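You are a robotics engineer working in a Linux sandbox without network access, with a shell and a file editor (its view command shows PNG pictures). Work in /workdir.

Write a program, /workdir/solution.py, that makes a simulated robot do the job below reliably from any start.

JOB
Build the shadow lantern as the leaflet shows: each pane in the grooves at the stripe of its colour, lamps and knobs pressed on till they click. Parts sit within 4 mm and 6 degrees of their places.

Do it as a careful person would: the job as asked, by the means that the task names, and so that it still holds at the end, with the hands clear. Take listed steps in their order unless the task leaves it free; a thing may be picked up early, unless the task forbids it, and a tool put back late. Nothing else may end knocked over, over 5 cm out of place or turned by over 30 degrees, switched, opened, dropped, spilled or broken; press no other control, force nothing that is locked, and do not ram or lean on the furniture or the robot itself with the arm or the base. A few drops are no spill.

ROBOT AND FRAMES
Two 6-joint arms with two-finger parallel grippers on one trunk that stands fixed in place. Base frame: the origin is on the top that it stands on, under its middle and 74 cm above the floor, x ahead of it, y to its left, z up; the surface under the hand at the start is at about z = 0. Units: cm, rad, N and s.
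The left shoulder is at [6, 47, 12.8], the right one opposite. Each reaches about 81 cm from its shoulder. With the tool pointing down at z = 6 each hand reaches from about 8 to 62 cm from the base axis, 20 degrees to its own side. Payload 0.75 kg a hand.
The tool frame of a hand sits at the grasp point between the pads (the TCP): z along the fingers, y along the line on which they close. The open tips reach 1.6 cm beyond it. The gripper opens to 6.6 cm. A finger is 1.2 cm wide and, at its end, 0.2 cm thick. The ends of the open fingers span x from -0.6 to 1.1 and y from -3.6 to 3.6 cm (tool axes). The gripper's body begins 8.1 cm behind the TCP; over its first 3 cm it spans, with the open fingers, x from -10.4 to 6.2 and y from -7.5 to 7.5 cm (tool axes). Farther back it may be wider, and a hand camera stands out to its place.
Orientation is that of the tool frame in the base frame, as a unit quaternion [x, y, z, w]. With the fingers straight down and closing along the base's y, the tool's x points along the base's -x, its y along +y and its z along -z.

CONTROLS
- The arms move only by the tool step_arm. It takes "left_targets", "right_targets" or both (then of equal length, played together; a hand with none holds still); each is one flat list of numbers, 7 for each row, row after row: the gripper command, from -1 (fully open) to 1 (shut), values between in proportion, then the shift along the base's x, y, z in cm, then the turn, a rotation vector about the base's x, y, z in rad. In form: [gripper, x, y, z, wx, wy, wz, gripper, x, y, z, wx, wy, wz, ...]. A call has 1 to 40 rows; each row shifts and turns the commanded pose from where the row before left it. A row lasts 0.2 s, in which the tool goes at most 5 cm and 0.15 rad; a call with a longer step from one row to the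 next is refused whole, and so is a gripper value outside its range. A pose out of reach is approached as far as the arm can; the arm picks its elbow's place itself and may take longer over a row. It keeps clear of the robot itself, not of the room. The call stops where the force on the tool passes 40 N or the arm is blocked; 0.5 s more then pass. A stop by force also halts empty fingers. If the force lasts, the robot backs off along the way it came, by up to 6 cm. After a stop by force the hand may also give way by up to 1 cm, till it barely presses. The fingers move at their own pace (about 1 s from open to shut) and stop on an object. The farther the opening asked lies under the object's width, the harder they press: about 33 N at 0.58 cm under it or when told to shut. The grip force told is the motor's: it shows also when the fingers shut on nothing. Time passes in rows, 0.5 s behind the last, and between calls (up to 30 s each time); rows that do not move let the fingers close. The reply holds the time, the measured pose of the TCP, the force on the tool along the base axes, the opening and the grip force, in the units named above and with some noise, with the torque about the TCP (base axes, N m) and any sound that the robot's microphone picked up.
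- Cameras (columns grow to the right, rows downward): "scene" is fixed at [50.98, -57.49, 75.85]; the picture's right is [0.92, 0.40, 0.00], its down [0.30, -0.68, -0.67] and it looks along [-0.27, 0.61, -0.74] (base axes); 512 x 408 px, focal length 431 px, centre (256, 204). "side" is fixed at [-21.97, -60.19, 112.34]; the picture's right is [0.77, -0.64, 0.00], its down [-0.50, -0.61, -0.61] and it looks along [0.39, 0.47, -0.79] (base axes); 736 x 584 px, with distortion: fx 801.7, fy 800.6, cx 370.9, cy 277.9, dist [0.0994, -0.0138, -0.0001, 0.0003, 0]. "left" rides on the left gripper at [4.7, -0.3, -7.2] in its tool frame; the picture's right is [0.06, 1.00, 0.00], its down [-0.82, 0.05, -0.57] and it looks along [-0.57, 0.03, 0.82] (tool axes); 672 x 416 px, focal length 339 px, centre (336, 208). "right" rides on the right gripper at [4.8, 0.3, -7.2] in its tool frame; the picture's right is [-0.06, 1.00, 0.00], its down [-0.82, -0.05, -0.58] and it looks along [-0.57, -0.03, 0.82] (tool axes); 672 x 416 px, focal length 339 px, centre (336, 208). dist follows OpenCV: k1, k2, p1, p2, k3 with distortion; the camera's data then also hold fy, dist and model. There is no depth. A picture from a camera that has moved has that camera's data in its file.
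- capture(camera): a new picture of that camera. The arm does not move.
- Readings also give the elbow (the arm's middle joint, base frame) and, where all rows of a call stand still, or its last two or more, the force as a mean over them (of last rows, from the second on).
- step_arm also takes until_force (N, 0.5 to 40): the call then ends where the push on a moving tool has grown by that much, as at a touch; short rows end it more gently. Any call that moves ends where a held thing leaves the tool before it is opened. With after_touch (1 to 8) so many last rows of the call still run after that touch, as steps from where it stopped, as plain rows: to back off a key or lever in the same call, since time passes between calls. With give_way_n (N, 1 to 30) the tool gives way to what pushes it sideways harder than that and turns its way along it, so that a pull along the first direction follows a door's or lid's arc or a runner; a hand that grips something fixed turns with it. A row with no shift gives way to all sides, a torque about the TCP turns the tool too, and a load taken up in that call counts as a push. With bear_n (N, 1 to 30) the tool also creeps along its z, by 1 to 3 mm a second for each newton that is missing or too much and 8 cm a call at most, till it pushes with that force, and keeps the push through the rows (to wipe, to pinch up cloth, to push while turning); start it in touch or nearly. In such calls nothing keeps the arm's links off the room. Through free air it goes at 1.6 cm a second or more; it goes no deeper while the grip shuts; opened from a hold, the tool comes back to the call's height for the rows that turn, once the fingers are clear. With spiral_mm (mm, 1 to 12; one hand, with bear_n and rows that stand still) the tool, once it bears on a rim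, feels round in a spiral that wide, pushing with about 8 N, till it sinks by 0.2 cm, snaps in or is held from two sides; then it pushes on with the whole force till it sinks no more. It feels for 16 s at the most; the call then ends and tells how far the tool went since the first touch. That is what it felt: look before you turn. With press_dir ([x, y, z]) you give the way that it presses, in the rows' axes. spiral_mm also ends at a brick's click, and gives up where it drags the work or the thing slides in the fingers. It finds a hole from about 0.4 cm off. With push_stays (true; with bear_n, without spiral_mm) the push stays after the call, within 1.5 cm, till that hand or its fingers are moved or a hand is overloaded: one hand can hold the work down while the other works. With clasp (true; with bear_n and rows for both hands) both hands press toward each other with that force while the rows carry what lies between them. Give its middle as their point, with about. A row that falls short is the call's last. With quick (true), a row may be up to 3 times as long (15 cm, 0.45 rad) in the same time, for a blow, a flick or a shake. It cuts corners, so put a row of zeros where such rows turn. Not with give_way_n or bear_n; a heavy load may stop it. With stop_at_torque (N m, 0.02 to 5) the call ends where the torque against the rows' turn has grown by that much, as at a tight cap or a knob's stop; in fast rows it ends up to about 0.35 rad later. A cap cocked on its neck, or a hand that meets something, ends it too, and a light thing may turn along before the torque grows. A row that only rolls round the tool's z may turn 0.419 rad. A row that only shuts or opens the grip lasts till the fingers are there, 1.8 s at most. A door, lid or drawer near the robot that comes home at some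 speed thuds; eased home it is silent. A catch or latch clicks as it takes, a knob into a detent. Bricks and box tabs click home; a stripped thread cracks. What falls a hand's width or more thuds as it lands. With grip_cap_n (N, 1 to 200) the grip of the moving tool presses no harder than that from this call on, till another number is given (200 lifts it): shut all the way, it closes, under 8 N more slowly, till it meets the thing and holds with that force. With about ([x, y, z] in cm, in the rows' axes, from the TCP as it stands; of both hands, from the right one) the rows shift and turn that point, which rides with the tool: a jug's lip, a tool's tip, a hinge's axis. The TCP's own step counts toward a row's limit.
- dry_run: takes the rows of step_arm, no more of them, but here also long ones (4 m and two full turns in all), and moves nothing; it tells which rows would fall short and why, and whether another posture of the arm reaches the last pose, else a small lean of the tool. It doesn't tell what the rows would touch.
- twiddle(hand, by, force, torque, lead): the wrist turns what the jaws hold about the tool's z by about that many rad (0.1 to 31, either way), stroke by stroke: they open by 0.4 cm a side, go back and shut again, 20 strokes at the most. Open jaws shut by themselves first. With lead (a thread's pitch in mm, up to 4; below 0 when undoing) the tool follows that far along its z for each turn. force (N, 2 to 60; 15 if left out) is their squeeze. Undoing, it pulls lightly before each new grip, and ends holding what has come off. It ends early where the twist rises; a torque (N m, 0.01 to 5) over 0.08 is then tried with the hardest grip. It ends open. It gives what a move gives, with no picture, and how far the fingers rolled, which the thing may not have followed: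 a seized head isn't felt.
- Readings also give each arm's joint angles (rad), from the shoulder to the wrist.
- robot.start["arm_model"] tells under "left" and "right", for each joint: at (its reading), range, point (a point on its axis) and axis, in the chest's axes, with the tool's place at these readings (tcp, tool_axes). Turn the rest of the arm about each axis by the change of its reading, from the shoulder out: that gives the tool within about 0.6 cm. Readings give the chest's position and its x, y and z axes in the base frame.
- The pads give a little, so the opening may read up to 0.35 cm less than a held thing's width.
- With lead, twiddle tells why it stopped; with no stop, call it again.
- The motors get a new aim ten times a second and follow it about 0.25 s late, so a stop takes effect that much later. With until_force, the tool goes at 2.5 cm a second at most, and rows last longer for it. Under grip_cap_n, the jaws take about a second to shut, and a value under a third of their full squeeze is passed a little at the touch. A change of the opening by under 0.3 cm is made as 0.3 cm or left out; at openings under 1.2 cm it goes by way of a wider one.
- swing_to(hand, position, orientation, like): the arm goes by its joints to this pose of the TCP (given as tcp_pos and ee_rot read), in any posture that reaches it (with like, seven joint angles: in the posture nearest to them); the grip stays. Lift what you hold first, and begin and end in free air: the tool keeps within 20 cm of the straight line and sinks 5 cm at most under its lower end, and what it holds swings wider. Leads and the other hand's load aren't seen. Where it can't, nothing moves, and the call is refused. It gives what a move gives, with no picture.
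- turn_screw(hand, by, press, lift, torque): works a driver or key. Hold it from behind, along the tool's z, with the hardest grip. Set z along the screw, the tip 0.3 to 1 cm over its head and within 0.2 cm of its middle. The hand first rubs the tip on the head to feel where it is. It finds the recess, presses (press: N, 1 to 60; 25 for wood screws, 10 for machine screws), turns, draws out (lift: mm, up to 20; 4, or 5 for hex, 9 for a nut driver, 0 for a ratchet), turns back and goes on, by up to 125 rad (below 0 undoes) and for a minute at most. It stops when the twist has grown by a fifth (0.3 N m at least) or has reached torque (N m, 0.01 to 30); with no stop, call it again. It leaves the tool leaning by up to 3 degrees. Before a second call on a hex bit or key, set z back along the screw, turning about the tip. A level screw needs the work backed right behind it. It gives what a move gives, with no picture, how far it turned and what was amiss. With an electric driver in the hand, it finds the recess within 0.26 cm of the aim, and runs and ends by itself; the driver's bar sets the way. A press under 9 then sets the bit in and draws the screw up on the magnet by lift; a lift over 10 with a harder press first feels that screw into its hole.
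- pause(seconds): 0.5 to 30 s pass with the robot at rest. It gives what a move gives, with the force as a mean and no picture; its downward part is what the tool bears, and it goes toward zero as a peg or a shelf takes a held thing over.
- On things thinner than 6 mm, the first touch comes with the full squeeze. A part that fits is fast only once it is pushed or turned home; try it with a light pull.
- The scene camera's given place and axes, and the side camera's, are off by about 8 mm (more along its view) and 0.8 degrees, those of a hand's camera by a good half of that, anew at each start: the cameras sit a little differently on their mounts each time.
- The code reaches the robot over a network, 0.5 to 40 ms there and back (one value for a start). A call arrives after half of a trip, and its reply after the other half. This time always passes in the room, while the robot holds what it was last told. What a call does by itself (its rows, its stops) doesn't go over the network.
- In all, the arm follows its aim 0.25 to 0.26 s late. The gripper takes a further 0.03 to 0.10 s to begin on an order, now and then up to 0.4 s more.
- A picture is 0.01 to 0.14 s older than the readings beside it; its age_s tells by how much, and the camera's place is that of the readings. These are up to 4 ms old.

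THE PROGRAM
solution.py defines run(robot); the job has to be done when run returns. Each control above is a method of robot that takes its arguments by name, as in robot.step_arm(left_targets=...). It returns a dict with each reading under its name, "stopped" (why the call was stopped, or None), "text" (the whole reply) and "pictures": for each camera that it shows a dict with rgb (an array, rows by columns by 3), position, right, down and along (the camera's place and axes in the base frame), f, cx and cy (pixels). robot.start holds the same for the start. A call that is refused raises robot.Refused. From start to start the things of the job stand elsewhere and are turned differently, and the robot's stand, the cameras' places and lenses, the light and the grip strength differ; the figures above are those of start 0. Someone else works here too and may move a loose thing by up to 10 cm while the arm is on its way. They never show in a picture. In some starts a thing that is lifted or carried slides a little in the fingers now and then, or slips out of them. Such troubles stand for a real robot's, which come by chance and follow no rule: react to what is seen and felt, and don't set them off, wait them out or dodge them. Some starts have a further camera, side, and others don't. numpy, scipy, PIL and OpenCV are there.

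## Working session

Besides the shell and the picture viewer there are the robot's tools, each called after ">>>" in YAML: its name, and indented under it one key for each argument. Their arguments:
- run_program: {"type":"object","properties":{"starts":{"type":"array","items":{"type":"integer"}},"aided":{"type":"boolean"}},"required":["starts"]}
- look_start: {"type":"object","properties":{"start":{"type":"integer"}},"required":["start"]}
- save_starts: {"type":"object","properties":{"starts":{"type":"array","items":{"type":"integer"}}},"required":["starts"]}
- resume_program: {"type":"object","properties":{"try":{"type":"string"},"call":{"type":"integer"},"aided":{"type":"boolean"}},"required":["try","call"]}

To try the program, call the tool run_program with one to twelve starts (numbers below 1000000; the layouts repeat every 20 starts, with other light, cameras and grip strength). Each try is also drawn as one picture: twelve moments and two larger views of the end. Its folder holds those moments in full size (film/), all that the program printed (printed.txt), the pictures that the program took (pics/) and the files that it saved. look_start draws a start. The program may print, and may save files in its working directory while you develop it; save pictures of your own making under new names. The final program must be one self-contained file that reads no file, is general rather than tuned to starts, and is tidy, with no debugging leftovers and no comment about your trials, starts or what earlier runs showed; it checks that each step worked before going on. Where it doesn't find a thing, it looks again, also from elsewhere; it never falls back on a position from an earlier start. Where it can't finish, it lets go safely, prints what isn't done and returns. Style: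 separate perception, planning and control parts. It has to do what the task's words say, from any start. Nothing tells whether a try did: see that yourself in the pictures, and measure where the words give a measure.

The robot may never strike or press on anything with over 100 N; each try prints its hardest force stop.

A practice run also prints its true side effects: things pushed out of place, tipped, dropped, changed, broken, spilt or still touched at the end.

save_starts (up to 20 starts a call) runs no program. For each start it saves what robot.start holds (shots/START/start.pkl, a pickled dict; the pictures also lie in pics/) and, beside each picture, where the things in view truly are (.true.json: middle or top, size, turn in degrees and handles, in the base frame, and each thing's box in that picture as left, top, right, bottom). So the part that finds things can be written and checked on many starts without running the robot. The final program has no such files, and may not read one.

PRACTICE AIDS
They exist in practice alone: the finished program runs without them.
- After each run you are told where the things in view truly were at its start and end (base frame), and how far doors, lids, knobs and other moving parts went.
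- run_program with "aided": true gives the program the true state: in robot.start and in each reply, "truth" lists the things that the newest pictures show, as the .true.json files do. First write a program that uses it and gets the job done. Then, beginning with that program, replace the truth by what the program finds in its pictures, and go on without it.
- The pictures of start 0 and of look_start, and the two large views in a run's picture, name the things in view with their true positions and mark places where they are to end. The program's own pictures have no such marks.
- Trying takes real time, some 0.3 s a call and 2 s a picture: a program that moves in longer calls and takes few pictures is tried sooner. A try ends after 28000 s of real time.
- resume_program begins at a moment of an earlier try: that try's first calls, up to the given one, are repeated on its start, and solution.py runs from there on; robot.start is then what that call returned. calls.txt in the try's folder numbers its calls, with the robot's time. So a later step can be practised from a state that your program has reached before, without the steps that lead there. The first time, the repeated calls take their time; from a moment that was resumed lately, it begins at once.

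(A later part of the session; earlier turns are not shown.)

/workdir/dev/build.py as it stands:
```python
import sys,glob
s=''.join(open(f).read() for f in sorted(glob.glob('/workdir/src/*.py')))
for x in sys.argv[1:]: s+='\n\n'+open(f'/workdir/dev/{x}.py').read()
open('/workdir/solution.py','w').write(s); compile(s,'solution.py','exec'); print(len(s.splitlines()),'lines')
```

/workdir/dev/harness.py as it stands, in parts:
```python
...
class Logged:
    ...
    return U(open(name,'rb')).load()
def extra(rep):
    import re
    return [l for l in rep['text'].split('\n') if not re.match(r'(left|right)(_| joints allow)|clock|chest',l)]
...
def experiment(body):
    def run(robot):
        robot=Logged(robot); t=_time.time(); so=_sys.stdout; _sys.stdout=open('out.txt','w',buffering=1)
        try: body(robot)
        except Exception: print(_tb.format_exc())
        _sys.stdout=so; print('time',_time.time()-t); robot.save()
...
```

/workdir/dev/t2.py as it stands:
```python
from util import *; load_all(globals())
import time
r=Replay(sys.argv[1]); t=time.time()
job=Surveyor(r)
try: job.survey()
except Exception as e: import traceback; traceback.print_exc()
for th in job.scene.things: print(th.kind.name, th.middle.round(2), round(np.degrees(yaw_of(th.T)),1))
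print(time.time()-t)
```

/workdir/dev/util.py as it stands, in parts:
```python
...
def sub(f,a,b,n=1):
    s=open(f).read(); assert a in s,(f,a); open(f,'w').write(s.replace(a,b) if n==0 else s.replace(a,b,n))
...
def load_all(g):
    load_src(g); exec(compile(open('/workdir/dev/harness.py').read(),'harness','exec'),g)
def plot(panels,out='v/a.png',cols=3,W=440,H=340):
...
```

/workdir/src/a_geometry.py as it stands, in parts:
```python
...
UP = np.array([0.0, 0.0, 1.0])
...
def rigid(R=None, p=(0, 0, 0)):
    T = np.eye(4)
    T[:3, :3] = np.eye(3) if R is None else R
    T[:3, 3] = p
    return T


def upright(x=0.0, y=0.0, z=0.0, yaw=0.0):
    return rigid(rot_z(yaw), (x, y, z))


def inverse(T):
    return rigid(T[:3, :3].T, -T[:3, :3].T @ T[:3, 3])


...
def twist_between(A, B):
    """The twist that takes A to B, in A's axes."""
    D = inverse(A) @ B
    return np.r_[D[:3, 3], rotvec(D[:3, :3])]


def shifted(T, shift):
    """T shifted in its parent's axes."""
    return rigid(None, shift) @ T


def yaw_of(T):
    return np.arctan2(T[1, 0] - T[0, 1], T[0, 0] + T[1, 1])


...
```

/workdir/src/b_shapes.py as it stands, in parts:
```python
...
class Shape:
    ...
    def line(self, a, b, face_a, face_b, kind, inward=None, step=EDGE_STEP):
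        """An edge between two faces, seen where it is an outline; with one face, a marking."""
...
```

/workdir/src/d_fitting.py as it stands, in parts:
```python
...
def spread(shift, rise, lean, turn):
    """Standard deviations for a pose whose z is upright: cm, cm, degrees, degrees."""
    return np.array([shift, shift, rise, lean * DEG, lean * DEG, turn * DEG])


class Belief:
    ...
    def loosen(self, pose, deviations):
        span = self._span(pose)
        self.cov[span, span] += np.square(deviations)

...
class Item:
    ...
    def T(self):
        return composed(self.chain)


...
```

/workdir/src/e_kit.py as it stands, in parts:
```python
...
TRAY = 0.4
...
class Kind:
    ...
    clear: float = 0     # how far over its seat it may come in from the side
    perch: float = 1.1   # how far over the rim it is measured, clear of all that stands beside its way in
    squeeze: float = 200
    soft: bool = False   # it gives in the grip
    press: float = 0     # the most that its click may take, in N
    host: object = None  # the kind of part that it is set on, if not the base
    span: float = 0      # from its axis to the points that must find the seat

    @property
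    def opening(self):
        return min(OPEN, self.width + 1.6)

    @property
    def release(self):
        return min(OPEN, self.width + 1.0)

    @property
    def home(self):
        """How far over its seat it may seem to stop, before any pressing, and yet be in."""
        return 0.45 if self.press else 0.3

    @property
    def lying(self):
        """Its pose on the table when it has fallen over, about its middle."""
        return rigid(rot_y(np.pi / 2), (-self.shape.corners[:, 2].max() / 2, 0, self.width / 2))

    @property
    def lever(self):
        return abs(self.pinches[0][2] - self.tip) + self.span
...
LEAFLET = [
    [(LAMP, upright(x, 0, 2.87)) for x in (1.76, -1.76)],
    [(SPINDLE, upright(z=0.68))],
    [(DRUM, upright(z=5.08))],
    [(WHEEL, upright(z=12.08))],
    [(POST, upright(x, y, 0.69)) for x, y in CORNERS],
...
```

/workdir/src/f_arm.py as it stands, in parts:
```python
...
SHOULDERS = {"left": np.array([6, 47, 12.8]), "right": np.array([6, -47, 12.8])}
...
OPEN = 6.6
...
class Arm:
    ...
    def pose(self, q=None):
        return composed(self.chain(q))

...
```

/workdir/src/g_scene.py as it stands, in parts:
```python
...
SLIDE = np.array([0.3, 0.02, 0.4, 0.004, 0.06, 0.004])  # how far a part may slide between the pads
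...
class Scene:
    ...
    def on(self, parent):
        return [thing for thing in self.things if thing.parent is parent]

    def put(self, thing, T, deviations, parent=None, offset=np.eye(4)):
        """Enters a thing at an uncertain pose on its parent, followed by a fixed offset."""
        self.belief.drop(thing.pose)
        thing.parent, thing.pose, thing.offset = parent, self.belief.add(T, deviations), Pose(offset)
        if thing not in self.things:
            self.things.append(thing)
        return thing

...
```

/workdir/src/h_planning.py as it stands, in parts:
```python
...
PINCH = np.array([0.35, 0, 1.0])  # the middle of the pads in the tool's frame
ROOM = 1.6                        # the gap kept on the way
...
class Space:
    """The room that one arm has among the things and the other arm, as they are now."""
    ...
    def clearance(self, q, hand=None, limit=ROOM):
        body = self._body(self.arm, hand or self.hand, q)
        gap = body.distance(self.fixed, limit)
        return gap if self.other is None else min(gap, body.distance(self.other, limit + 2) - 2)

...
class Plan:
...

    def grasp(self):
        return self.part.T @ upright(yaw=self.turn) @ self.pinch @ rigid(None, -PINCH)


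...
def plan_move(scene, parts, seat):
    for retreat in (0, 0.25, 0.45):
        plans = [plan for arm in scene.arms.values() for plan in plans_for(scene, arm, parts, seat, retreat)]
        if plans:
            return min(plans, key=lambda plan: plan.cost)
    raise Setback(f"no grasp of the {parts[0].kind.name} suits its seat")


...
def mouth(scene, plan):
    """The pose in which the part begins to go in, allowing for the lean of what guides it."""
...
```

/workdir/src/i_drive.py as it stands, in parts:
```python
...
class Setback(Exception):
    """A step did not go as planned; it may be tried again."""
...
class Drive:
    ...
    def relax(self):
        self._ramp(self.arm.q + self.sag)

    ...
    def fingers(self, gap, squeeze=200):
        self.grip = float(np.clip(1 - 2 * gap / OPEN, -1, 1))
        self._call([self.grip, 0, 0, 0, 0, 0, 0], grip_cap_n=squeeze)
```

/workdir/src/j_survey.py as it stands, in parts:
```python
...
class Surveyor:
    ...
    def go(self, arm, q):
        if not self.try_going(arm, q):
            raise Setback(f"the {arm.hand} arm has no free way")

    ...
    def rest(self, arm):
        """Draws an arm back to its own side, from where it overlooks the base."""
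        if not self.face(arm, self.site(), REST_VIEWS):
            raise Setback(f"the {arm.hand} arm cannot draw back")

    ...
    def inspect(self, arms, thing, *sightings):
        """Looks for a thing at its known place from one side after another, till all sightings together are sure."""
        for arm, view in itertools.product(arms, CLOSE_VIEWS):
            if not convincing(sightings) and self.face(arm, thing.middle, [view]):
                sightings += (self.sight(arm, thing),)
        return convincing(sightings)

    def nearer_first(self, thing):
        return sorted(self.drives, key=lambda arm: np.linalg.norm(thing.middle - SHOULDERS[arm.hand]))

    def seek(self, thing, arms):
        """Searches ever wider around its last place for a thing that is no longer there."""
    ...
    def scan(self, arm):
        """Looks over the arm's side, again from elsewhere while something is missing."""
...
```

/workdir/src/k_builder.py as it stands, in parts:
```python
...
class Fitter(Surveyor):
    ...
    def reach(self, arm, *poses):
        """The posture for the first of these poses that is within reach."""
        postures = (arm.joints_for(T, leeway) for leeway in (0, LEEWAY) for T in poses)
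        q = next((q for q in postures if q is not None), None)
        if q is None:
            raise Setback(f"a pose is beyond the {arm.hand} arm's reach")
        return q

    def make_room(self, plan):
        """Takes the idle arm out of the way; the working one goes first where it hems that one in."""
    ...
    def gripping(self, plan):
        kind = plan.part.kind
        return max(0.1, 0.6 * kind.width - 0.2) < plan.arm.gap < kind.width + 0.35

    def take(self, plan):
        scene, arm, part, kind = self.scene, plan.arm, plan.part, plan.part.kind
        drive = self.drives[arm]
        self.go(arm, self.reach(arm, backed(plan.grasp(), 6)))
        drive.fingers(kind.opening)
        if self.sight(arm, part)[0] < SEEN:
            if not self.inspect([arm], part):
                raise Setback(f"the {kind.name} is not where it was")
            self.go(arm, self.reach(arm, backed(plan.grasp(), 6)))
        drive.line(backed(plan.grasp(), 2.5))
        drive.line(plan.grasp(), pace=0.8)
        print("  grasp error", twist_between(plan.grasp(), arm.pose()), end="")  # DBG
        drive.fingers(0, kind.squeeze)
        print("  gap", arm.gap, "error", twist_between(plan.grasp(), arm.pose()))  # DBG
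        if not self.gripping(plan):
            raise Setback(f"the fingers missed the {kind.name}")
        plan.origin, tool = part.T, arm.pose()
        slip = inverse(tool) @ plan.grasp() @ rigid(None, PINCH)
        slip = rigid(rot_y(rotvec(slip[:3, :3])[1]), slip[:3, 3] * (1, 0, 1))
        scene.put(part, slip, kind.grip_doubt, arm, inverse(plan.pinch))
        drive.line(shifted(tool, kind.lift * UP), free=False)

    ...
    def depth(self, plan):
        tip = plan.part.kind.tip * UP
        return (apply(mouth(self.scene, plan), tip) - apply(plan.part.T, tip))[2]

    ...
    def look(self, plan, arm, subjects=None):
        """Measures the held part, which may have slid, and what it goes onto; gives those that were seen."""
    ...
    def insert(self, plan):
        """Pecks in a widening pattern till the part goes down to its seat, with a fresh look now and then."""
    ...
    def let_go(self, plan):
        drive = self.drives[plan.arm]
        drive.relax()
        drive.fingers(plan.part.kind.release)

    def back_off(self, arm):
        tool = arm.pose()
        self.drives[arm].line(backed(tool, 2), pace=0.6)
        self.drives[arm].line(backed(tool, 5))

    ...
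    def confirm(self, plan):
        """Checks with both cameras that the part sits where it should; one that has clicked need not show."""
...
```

```bash
cd /workdir; cat > src/l_job.py <<'EOF'


# ======================================================================================
# The job: the leaflet's steps, and what to do after a setback
# ======================================================================================

ATTEMPTS = 6


def persist(step, recover, failure):
    """Tries a step, and again after a recovery whenever there is a setback."""
    for attempt in range(ATTEMPTS):
        try:
            if attempt:
                recover()
            return step()
        except Setback as setback:
            print(f"Setback: {setback}.")
            print("!!", setback, "call", CALLS())  # DBG
    raise Setback(failure)


class Builder(Fitter):
    """Works through the leaflet."""

    def __init__(self, robot):
        super().__init__(robot)
        self.plan, self.seated = None, []

    def agenda(self):
        """The seats in the leaflet's order; within a step, the far ones first."""
        base = self.scene.base.T
        return [task for step in LEAFLET for task in
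                sorted(step, key=lambda task: -np.linalg.norm((base @ task[1])[:3, 3] - SHOULDERS[task[0].hand]))]

    def unseated(self, kind):
        return [thing for thing in self.scene.things if thing.kind is kind and thing not in self.seated]

    def install(self, kind, seat):
        if not (self.plan and self.plan.part.held):
            self.plan = None
            if not self.unseated(kind):
                raise Setback(f"no {kind.name} has been found")
            self.plan = plan_move(self.scene, self.unseated(kind), seat)
            print(kind.name, self.plan.arm.hand, "tilt %.0f cost %.1f" % (np.degrees(np.arccos(-self.plan.pinch[2, 2])), self.plan.cost), seat[:3, 3])  # DBG
            self.make_room(self.plan)
            self.take(self.plan)
        self.seat(self.plan)
        self.confirm(self.plan)
        self.seated.append(self.plan.part)
        self.plan = None

    def note_fall(self, plan):
        """Enters a part that has left the fingers where it most likely came down."""
        scene, part = self.scene, plan.part
        place, doubt = part.middle * (1, 1, 0), spread(0.25, 0.15, 1.5, 3)
        if np.linalg.norm((part.T - plan.origin)[:2, 3]) < 2:
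            scene.put(part, plan.origin, doubt)
        elif np.linalg.norm((part.T - mouth(scene, plan))[:2, 3]) < 2:
            scene.put(part, plan.seat, doubt * (0.5, 0.5, 3, 1, 1, 1), scene.base)
        else:
            scene.put(part, upright(*place[:2], TRAY / 2, yaw_of(part.T)), doubt)

    def rise(self, plan):
        """Draws the working hand out of whatever it is at, with the part if it still holds that."""
        scene, arm, part = self.scene, plan.arm, plan.part
        self.drives[arm].relax()
        if part.held and not self.gripping(plan):
            self.note_fall(plan)
        if part.held:
            rise = part.kind.clear - part.kind.entry + self.depth(plan) - 0.4
            near = np.linalg.norm((part.T - mouth(scene, plan))[:2, 3]) < 3
            rise = max(rise if near else plan.origin[2, 3] + part.kind.lift - part.T[2, 3], 0.5)
            self.drives[arm].line(shifted(arm.pose(), rise * UP), pace=0.7, free=False)
        elif Space(scene, arm).clearance(arm.q) < ROOM:
            self.drives[arm].fingers(max(arm.gap, part.kind.release))
            self.back_off(arm)

    def put_back(self, plan):
        """Sets the held part down where it was taken."""
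        arm, drive, part = plan.arm, self.drives[plan.arm], plan.part
        places = [plan.origin @ inverse(grip) for grip in (part.on_parent, plan.grip)]
        tool = arm.pose(self.reach(arm, *places))
        self.go(arm, self.reach(arm, shifted(tool, (part.kind.lift + 1) * UP)))
        for rise in np.arange(part.kind.lift, -0.6, -0.3):
            drive.line(shifted(tool, rise * UP), pace=0.5, free=False, slack=False)
            if arm.pose()[2, 3] > tool[2, 3] + rise + 0.35:
                break
        self.let_go(plan)
        self.scene.put(part, plan.origin, spread(0.25, 0.1, 1, 3))
        self.back_off(arm)

    def track_down(self, thing, arms):
        """Makes sure where a thing is, at its known place or elsewhere."""
        if not self.inspect(arms[:1], thing) and not self.seek(thing, arms):
            raise Setback(f"the {thing.kind.name} is nowhere to be seen")
        self.rest(arms[0])

    def regroup(self, kind):
        """After a setback: draws the arms back and makes sure of the base and of the part."""
        scene, plan = self.scene, self.plan
        if plan:
            self.rise(plan)
        free = [arm for arm in self.nearer_first(scene.base) if not scene.on(arm)]
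        for arm in sorted(self.drives, key=lambda arm: plan is not None and arm is plan.arm):
            self.rest(arm)
        for arm in free:
            self.drives[arm].fingers(OPEN)
        self.track_down(scene.base, free)
        if plan and plan.part.held:
            scene.belief.loosen(plan.part.pose, SLIDE)
            self.look(plan, plan.arm, [plan.part])
            if not (kind.steady and plan.askew):
                return
            self.put_back(plan)
        parts = [plan.part] if plan else self.unseated(kind)
        for thing in [part.parent for part in parts if part.parent not in (None, scene.base)][:1] + parts:
            self.track_down(thing, self.nearer_first(thing))
        for arm in self.drives if not parts else ():
            self.scan(arm)
            self.rest(arm)

    def release(self):
        if self.plan:
            self.rise(self.plan)
            if self.plan.part.held:
                self.put_back(self.plan)

    def stand_down(self):
        """Lets go of what is still held and takes the hands clear."""
        for step in [self.release] + [partial(self.rest, arm) for arm in [*self.drives] * 2]:
            try:
                step()
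            except Setback as setback:
                print(f"Setback: {setback}.")

    def build(self):
        try:
            persist(self.survey, self.stand_down, "the kit could not be surveyed")
            for kind, seat in self.agenda():
                persist(partial(self.install, kind, seat), partial(self.regroup, kind), f"the {kind.name} could not be seated")
        except Setback as setback:
            left = [kind.name for step in LEAFLET for kind, _ in step]
            for part in self.seated:
                left.remove(part.kind.name)
            print(f"Not finished: {setback}. Still to be seated: {', '.join(left)}.")
        else:
            print("The lantern is built.")
        self.stand_down()


def run(robot):
    Builder(robot).build()
EOF
cat > /tmp/e.py <<'EOF'
import sys; sys.path.insert(0,'dev')
from util import sub
sub('src/h_planning.py','''    def grasp(self):
        return self.part.T @ upright(yaw=self.turn) @ self.pinch @ rigid(None, -PINCH)
''','''    @property
    def grip(self):
        """The part's pose in the tool's frame, as planned."""
        return rigid(None, PINCH) @ inverse(self.pinch)

    @property
    def askew(self):
        """Whether the held part has slid or swung far between the pads."""
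        return (np.abs(twist_between(rigid(None, PINCH), self.part.pose.T)) > (0.6, 0.6, 0.45, 0.1, 0.1, 0.1)).any()

    def grasp(self):
        return self.part.T @ upright(yaw=self.turn) @ inverse(self.grip)
''')
sub('src/e_kit.py','''    @property
    def home(self):''','''    @property
    def steady(self):
        """Whether it is wide enough to be set down again safely."""
        return self.width > 2

    @property
    def home(self):''')
sub('src/k_builder.py','''        plan.origin, tool = part.T, arm.pose()
''','''        plan.origin, tool = part.T @ upright(yaw=plan.turn), arm.pose()
''')
sub('dev/harness.py','''def extra(rep):''','''_ROBOT=[]
def CALLS(): return _ROBOT[0].n if _ROBOT else 0
def extra(rep):''')
sub('dev/harness.py','''robot=Logged(robot); t=''','''robot=Logged(robot); _ROBOT[:]=[robot]; t=''')
EOF
python3 /tmp/e.py; export OMP_NUM_THREADS=1 OPENBLAS_NUM_THREADS=1; (python3 dev/t2.py 029_start300 > /tmp/a.txt 2>&1 &  python3 dev/t2.py 029_start315 > /tmp/b.txt 2>&1; wait); grep -h "lamp\|knob\|spindle\|Error\|Trace" /tmp/a.txt /tmp/b.txt | cut -c1-150; grep -h "^    lamp\|^    knob" runs/029_start300/out.txt runs/029_start315/out.txt
```

```text
    spindle block [ 36.7 -34.5] 0.68 0.93 304
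       [('spindle', array([  0.99, 212.  ]))]
    lamp [ 17.5 -23.4] 0.62 0.84 80
    lamp [ 17.8 -18.9] 0.59 0.86 66
    knob [24.1 21.7] 0.82 0.9 87
    knob [18.4 21.7] 0.82 0.97 78
    knob [18.4 26.2] 0.82 0.93 89
    knob [24.4 26.2] 0.78 0.86 73
spindle block [ 36.81 -34.68   1.46] -0.0
spindle [ 36.81 -34.69   7.17] -0.0
lamp [ 17.75 -23.56   1.79] 0.0
lamp [ 17.77 -19.02   1.78] -0.0
knob [24.26 21.64  1.61] -0.0
knob [18.3  21.68  1.63] -0.0
knob [18.29 26.17  1.61] 0.0
knob [24.29 26.17  1.62] 0.0
    spindle block [ 36.2 -34. ] 0.62 0.95 274
       [('spindle', array([  0.95, 194.  ]))]
    lamp [ 17.2 -23.1] 0.69 0.92 81
    lamp [ 17.2 -18.6] 0.66 0.89 80
    knob [24.4 21.7] 0.82 0.88 82
    knob [18.4 21.7] 0.8 0.95 80
    knob [18.4 26.2] 0.8 0.88 92
    knob [24.4 26.2] 0.78 0.88 65
spindle block [ 36.44 -34.64   1.42] -0.1
spindle [ 36.45 -34.66   7.13] -0.1
lamp [ 17.45 -23.4    1.78] 0.0
lamp [ 17.49 -18.89   1.79] 0.0
knob [24.33 21.71  1.61] -0.0
knob [18.34 21.76  1.64] 0.0
knob [18.37 26.26  1.61] 0.0
knob [24.36 26.2   1.6 ] 0.0
    lamp [ 17.8 -23.4] 0.67 0.91 84
    lamp [ 17.8 -18.9] 0.66 0.98 71
    knob [24.4 21.7] 0.82 0.93 84
    knob [18.4 26.2] 0.82 0.91 86
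    knob [18.4 21.7] 0.82 0.96 76
    knob [24.4 26.2] 0.78 0.9 74
    lamp [ 17.2 -18.6] 0.7 0.95 82
    lamp [ 17.2 -23.1] 0.7 0.96 89
    knob [24.4 21.7] 0.82 0.9 80
    knob [18.4 26.2] 0.82 0.89 89
    knob [18.4 21.7] 0.81 0.95 74
    knob [24.4 26.2] 0.78 0.87 66
```

```bash
cd /workdir; cat dev/v2.py; grep -n "== over" runs/029_start315/out.txt | head -2 | cut -c1-80;  grep -n "== over" runs/029_start303/out.txt | head -2 | cut -c1-80; grep -n "== over" runs/029_start300/out.txt | head -2 | cut -c1-80; cat dev/m4.py
```

```text
from v1 import *
# v2.py RUN CALL n half  z : crops around a point on the part's axis, with and without overlay
job,plan,shots=shots_at(sys.argv[1],int(sys.argv[2]),int(sys.argv[3])); sc=job.scene
sc.stage(shots,job.subjects(plan)); fit=Fit(sc.belief,shots,(2,)); sc.belief.revert()
for s in shots: s.freeze()
half=int(sys.argv[4]); p=apply(plan.part.T,float(sys.argv[5])*UP)
ims=[crop(s,fit,p,half,200/half) for s in shots]
for a in sys.argv[6:]:
    run,call=a.split(':'); job,plan,shots=shots_at(run,int(call),int(sys.argv[3])); sc=job.scene
    sc.stage(shots,job.subjects(plan)); fit=Fit(sc.belief,shots,(2,)); sc.belief.revert()
    for s in shots: s.freeze()
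    ims+=[crop(s,fit,apply(plan.part.T,float(sys.argv[5])*UP),half,200/half) for s in shots]
mont(ims,'v/a.png',3)
39:  == over call 48 clock 175.6 true [([19.6, -2.7, 6.2], [4.8, 7.6], -46.0, 1)
60:  == over call 82 clock 228.2 true [([19.2, -6.4, 6.3], [4.9, 7.7], -46.0, 2)
38:  == over call 45 clock 154.3 true [([38.0, -0.8, 5.8], [4.4, 7.2], -51.0, 1)
73:  == over call 95 clock 237.0 true [([34.5, -0.8, 6.0], [4.6, 7.4], -71.0, 1)
38:  == over call 45 clock 165.9 true [([32.8, -4.8, 5.7], [4.3, 7.1], -57.0, 1)
59:  == over call 77 clock 216.7 true [([29.5, -4.1, 6.3], [4.9, 7.7], -79.0, 1)
from v1 import *
# m4.py KINDVAR shapefn par,par,.. run run ... : refit dimensions on all dumped states of that kind
kind=globals()[sys.argv[1]]; make=lambda Q: eval(sys.argv[2],globals(),dict(Q=Q)); names=sys.argv[3].split(','); samples=[]
import v1
for run in sys.argv[4:]:
    cur=None; looks=0
    for l in open(f'runs/{run}/out.txt'):
        if ' cost ' in l: cur=l.startswith(kind.name); looks=0
        looks+=' look ' in l
        m=re.search(r'== (over|done) call (\d+)',l)
        if m and cur:
            job,plan,shots=shots_at(run,int(m.group(2)),looks if m.group(1)=='over' else 2); sc=job.scene
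            sc.belief.loosen(plan.part.pose,[.4,.4,.4,.03,.03,.03] if m.group(1)=='over' else [.2,.2,.2,.01,.01,.03]); samples.append([job,plan,shots,None])
def fits(Q,reaches):
    v1.D.update(Q); kind.shape=make(Q); out=[]
    for s in samples:
        job,plan,shots,tw=s; sc=job.scene; sc.stage(shots,[plan.part,sc.base]); out.append(Fit(sc.belief,shots,reaches,tw))
    return out
def cost(F):
    return sum(f.strain+sum((c.quality*(1-np.exp(-c.misses()**2/1.5))+(1-c.quality)).mean()*N.setdefault((k,id(c.shot),id(c.item.owner)),len(c))*2 for c in f.contours) for k,f in enumerate(F))
N={}; Q=dict(D)
for s,f in zip(samples,fits(Q,(6,4,3,2))): s[3]=f.twists
best=cost(fits(Q,(3,2))); print(len(samples),'samples',best)
for step in (.08,.04,.02):
    for n in names:
        for sg in (1,-1):
            moved=False
            while True:
                R=dict(Q); R[n]+=sg*step; F=fits(R,(3,2)); c=cost(F)
                if c>=best: break
                best,Q,moved=c,R,True
                for s,f in zip(samples,F): s[3]=f.twists
            if moved: break
    print(step,round(best),{n:round(Q[n],3) for n in names},flush=True)
F=fits(Q,(3,2)); ims=[]
for (job,plan,shots,_),f in zip(samples,F):
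    job.scene.belief.accept(f); print(np.round(f.share(plan.part),2),twist_between(rigid(None,PINCH) if isinstance(plan.part.parent,Arm) else plan.seat,plan.part.pose.T))
    for s in shots:
        s.freeze(); p=plan.part.middle; half=np.clip(s.focal*np.ptp(kind.shape.corners,axis=0).max()*.62/np.linalg.norm(p-s.T[:3,3]),25,200); ims.append(cv2.resize(crop(s,f,p,half,220/half),(440,440)))
mont(ims[:6],'v/a.png',3)
```

```bash
cd /workdir; export OMP_NUM_THREADS=1 OPENBLAS_NUM_THREADS=1; cat dev/v1.py; python3 dev/v2.py 029_start315 48 2 45 1.4 029_start303:45 029_start300:45
```

```text
from util import *; load_all(globals())
# v1.py RUN CALL [n] : overlay of the state dumped at CALL on the last n pictures before it
def shots_at(run,call,n):
    r=Replay(run); job,plan=load_state(f'runs/{run}/s{call}.pkl',r); sc=job.scene; first=int(re.search(r'call (\d+)',open(f'runs/{run}/out.txt').read()).group(1))
    off=0 if r.log[0][1]!='x' and len(r.log)>=call and os.path.exists(f'runs/{run}/pics/000_left.png') else None
    caps=[i for i in sorted(r.file) if i<call][-n:]; shots=[]
    for i in caps:
        j=i
        while r.log[j][1]=='capture': j-=1
        for a in sc.arms.values(): a.read(r.log[j][3])
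        r.k=i; cam=r.log[i][2]['camera']; shots.append(sc.photograph(sc.arms[cam]))
    return job,plan,shots
def crop(shot,fit,p,half,s):
    u=shot.project(p); u=np.clip(u,half,shot.size-half); return overlay(shot,fit,s,(u[0]-half,u[1]-half,u[0]+half,u[1]+half))
if __name__=='__main__':
    job,plan,shots=shots_at(sys.argv[1],int(sys.argv[2]),int(sys.argv[3])); sc=job.scene
    sc.stage(shots,job.subjects(plan)); fit=Fit(sc.belief,shots,(2,)); sc.belief.revert()
    for s in shots: s.freeze()
    half=int(sys.argv[4]) if len(sys.argv)>4 else 160
    mont([crop(s,fit,plan.part.middle,half,320/half) for s in shots],'v/a.png',2)
```

View /workdir/v/a.png

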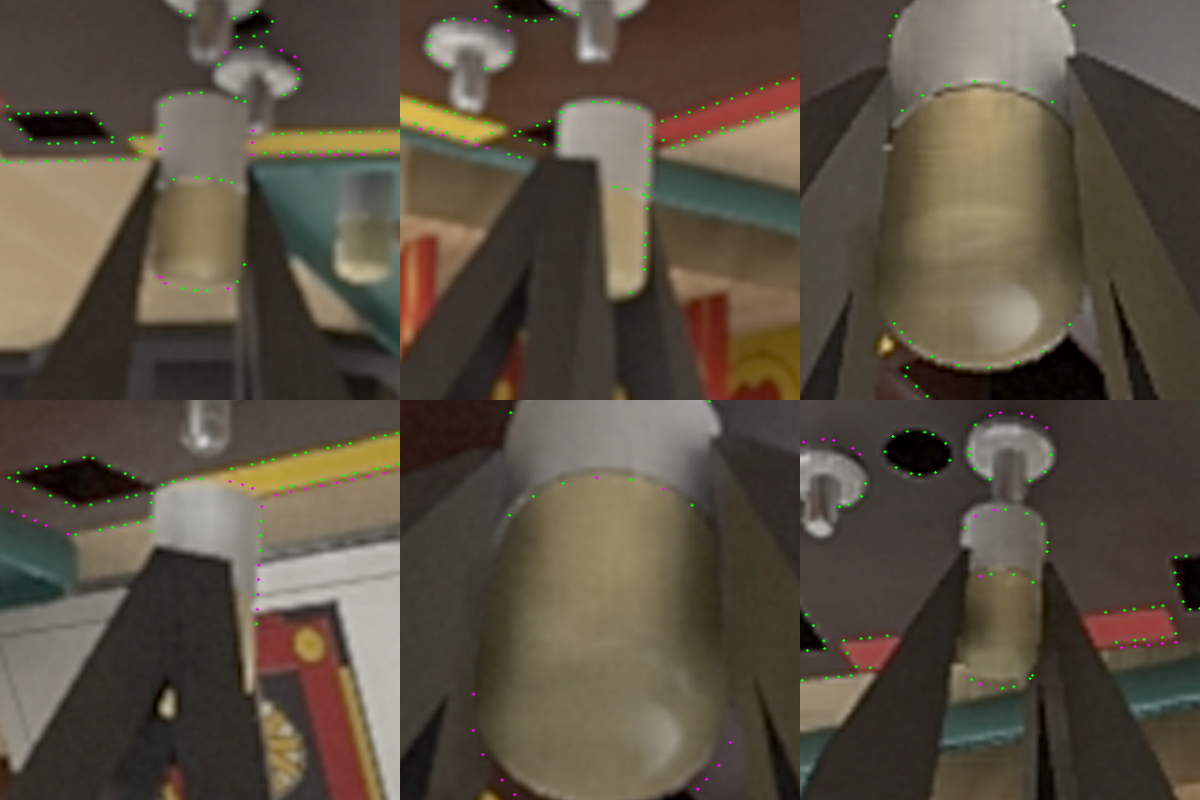

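```bash
cd /workdir; python3 dev/build.py harness x_exp
```

```text
2182 lines
```

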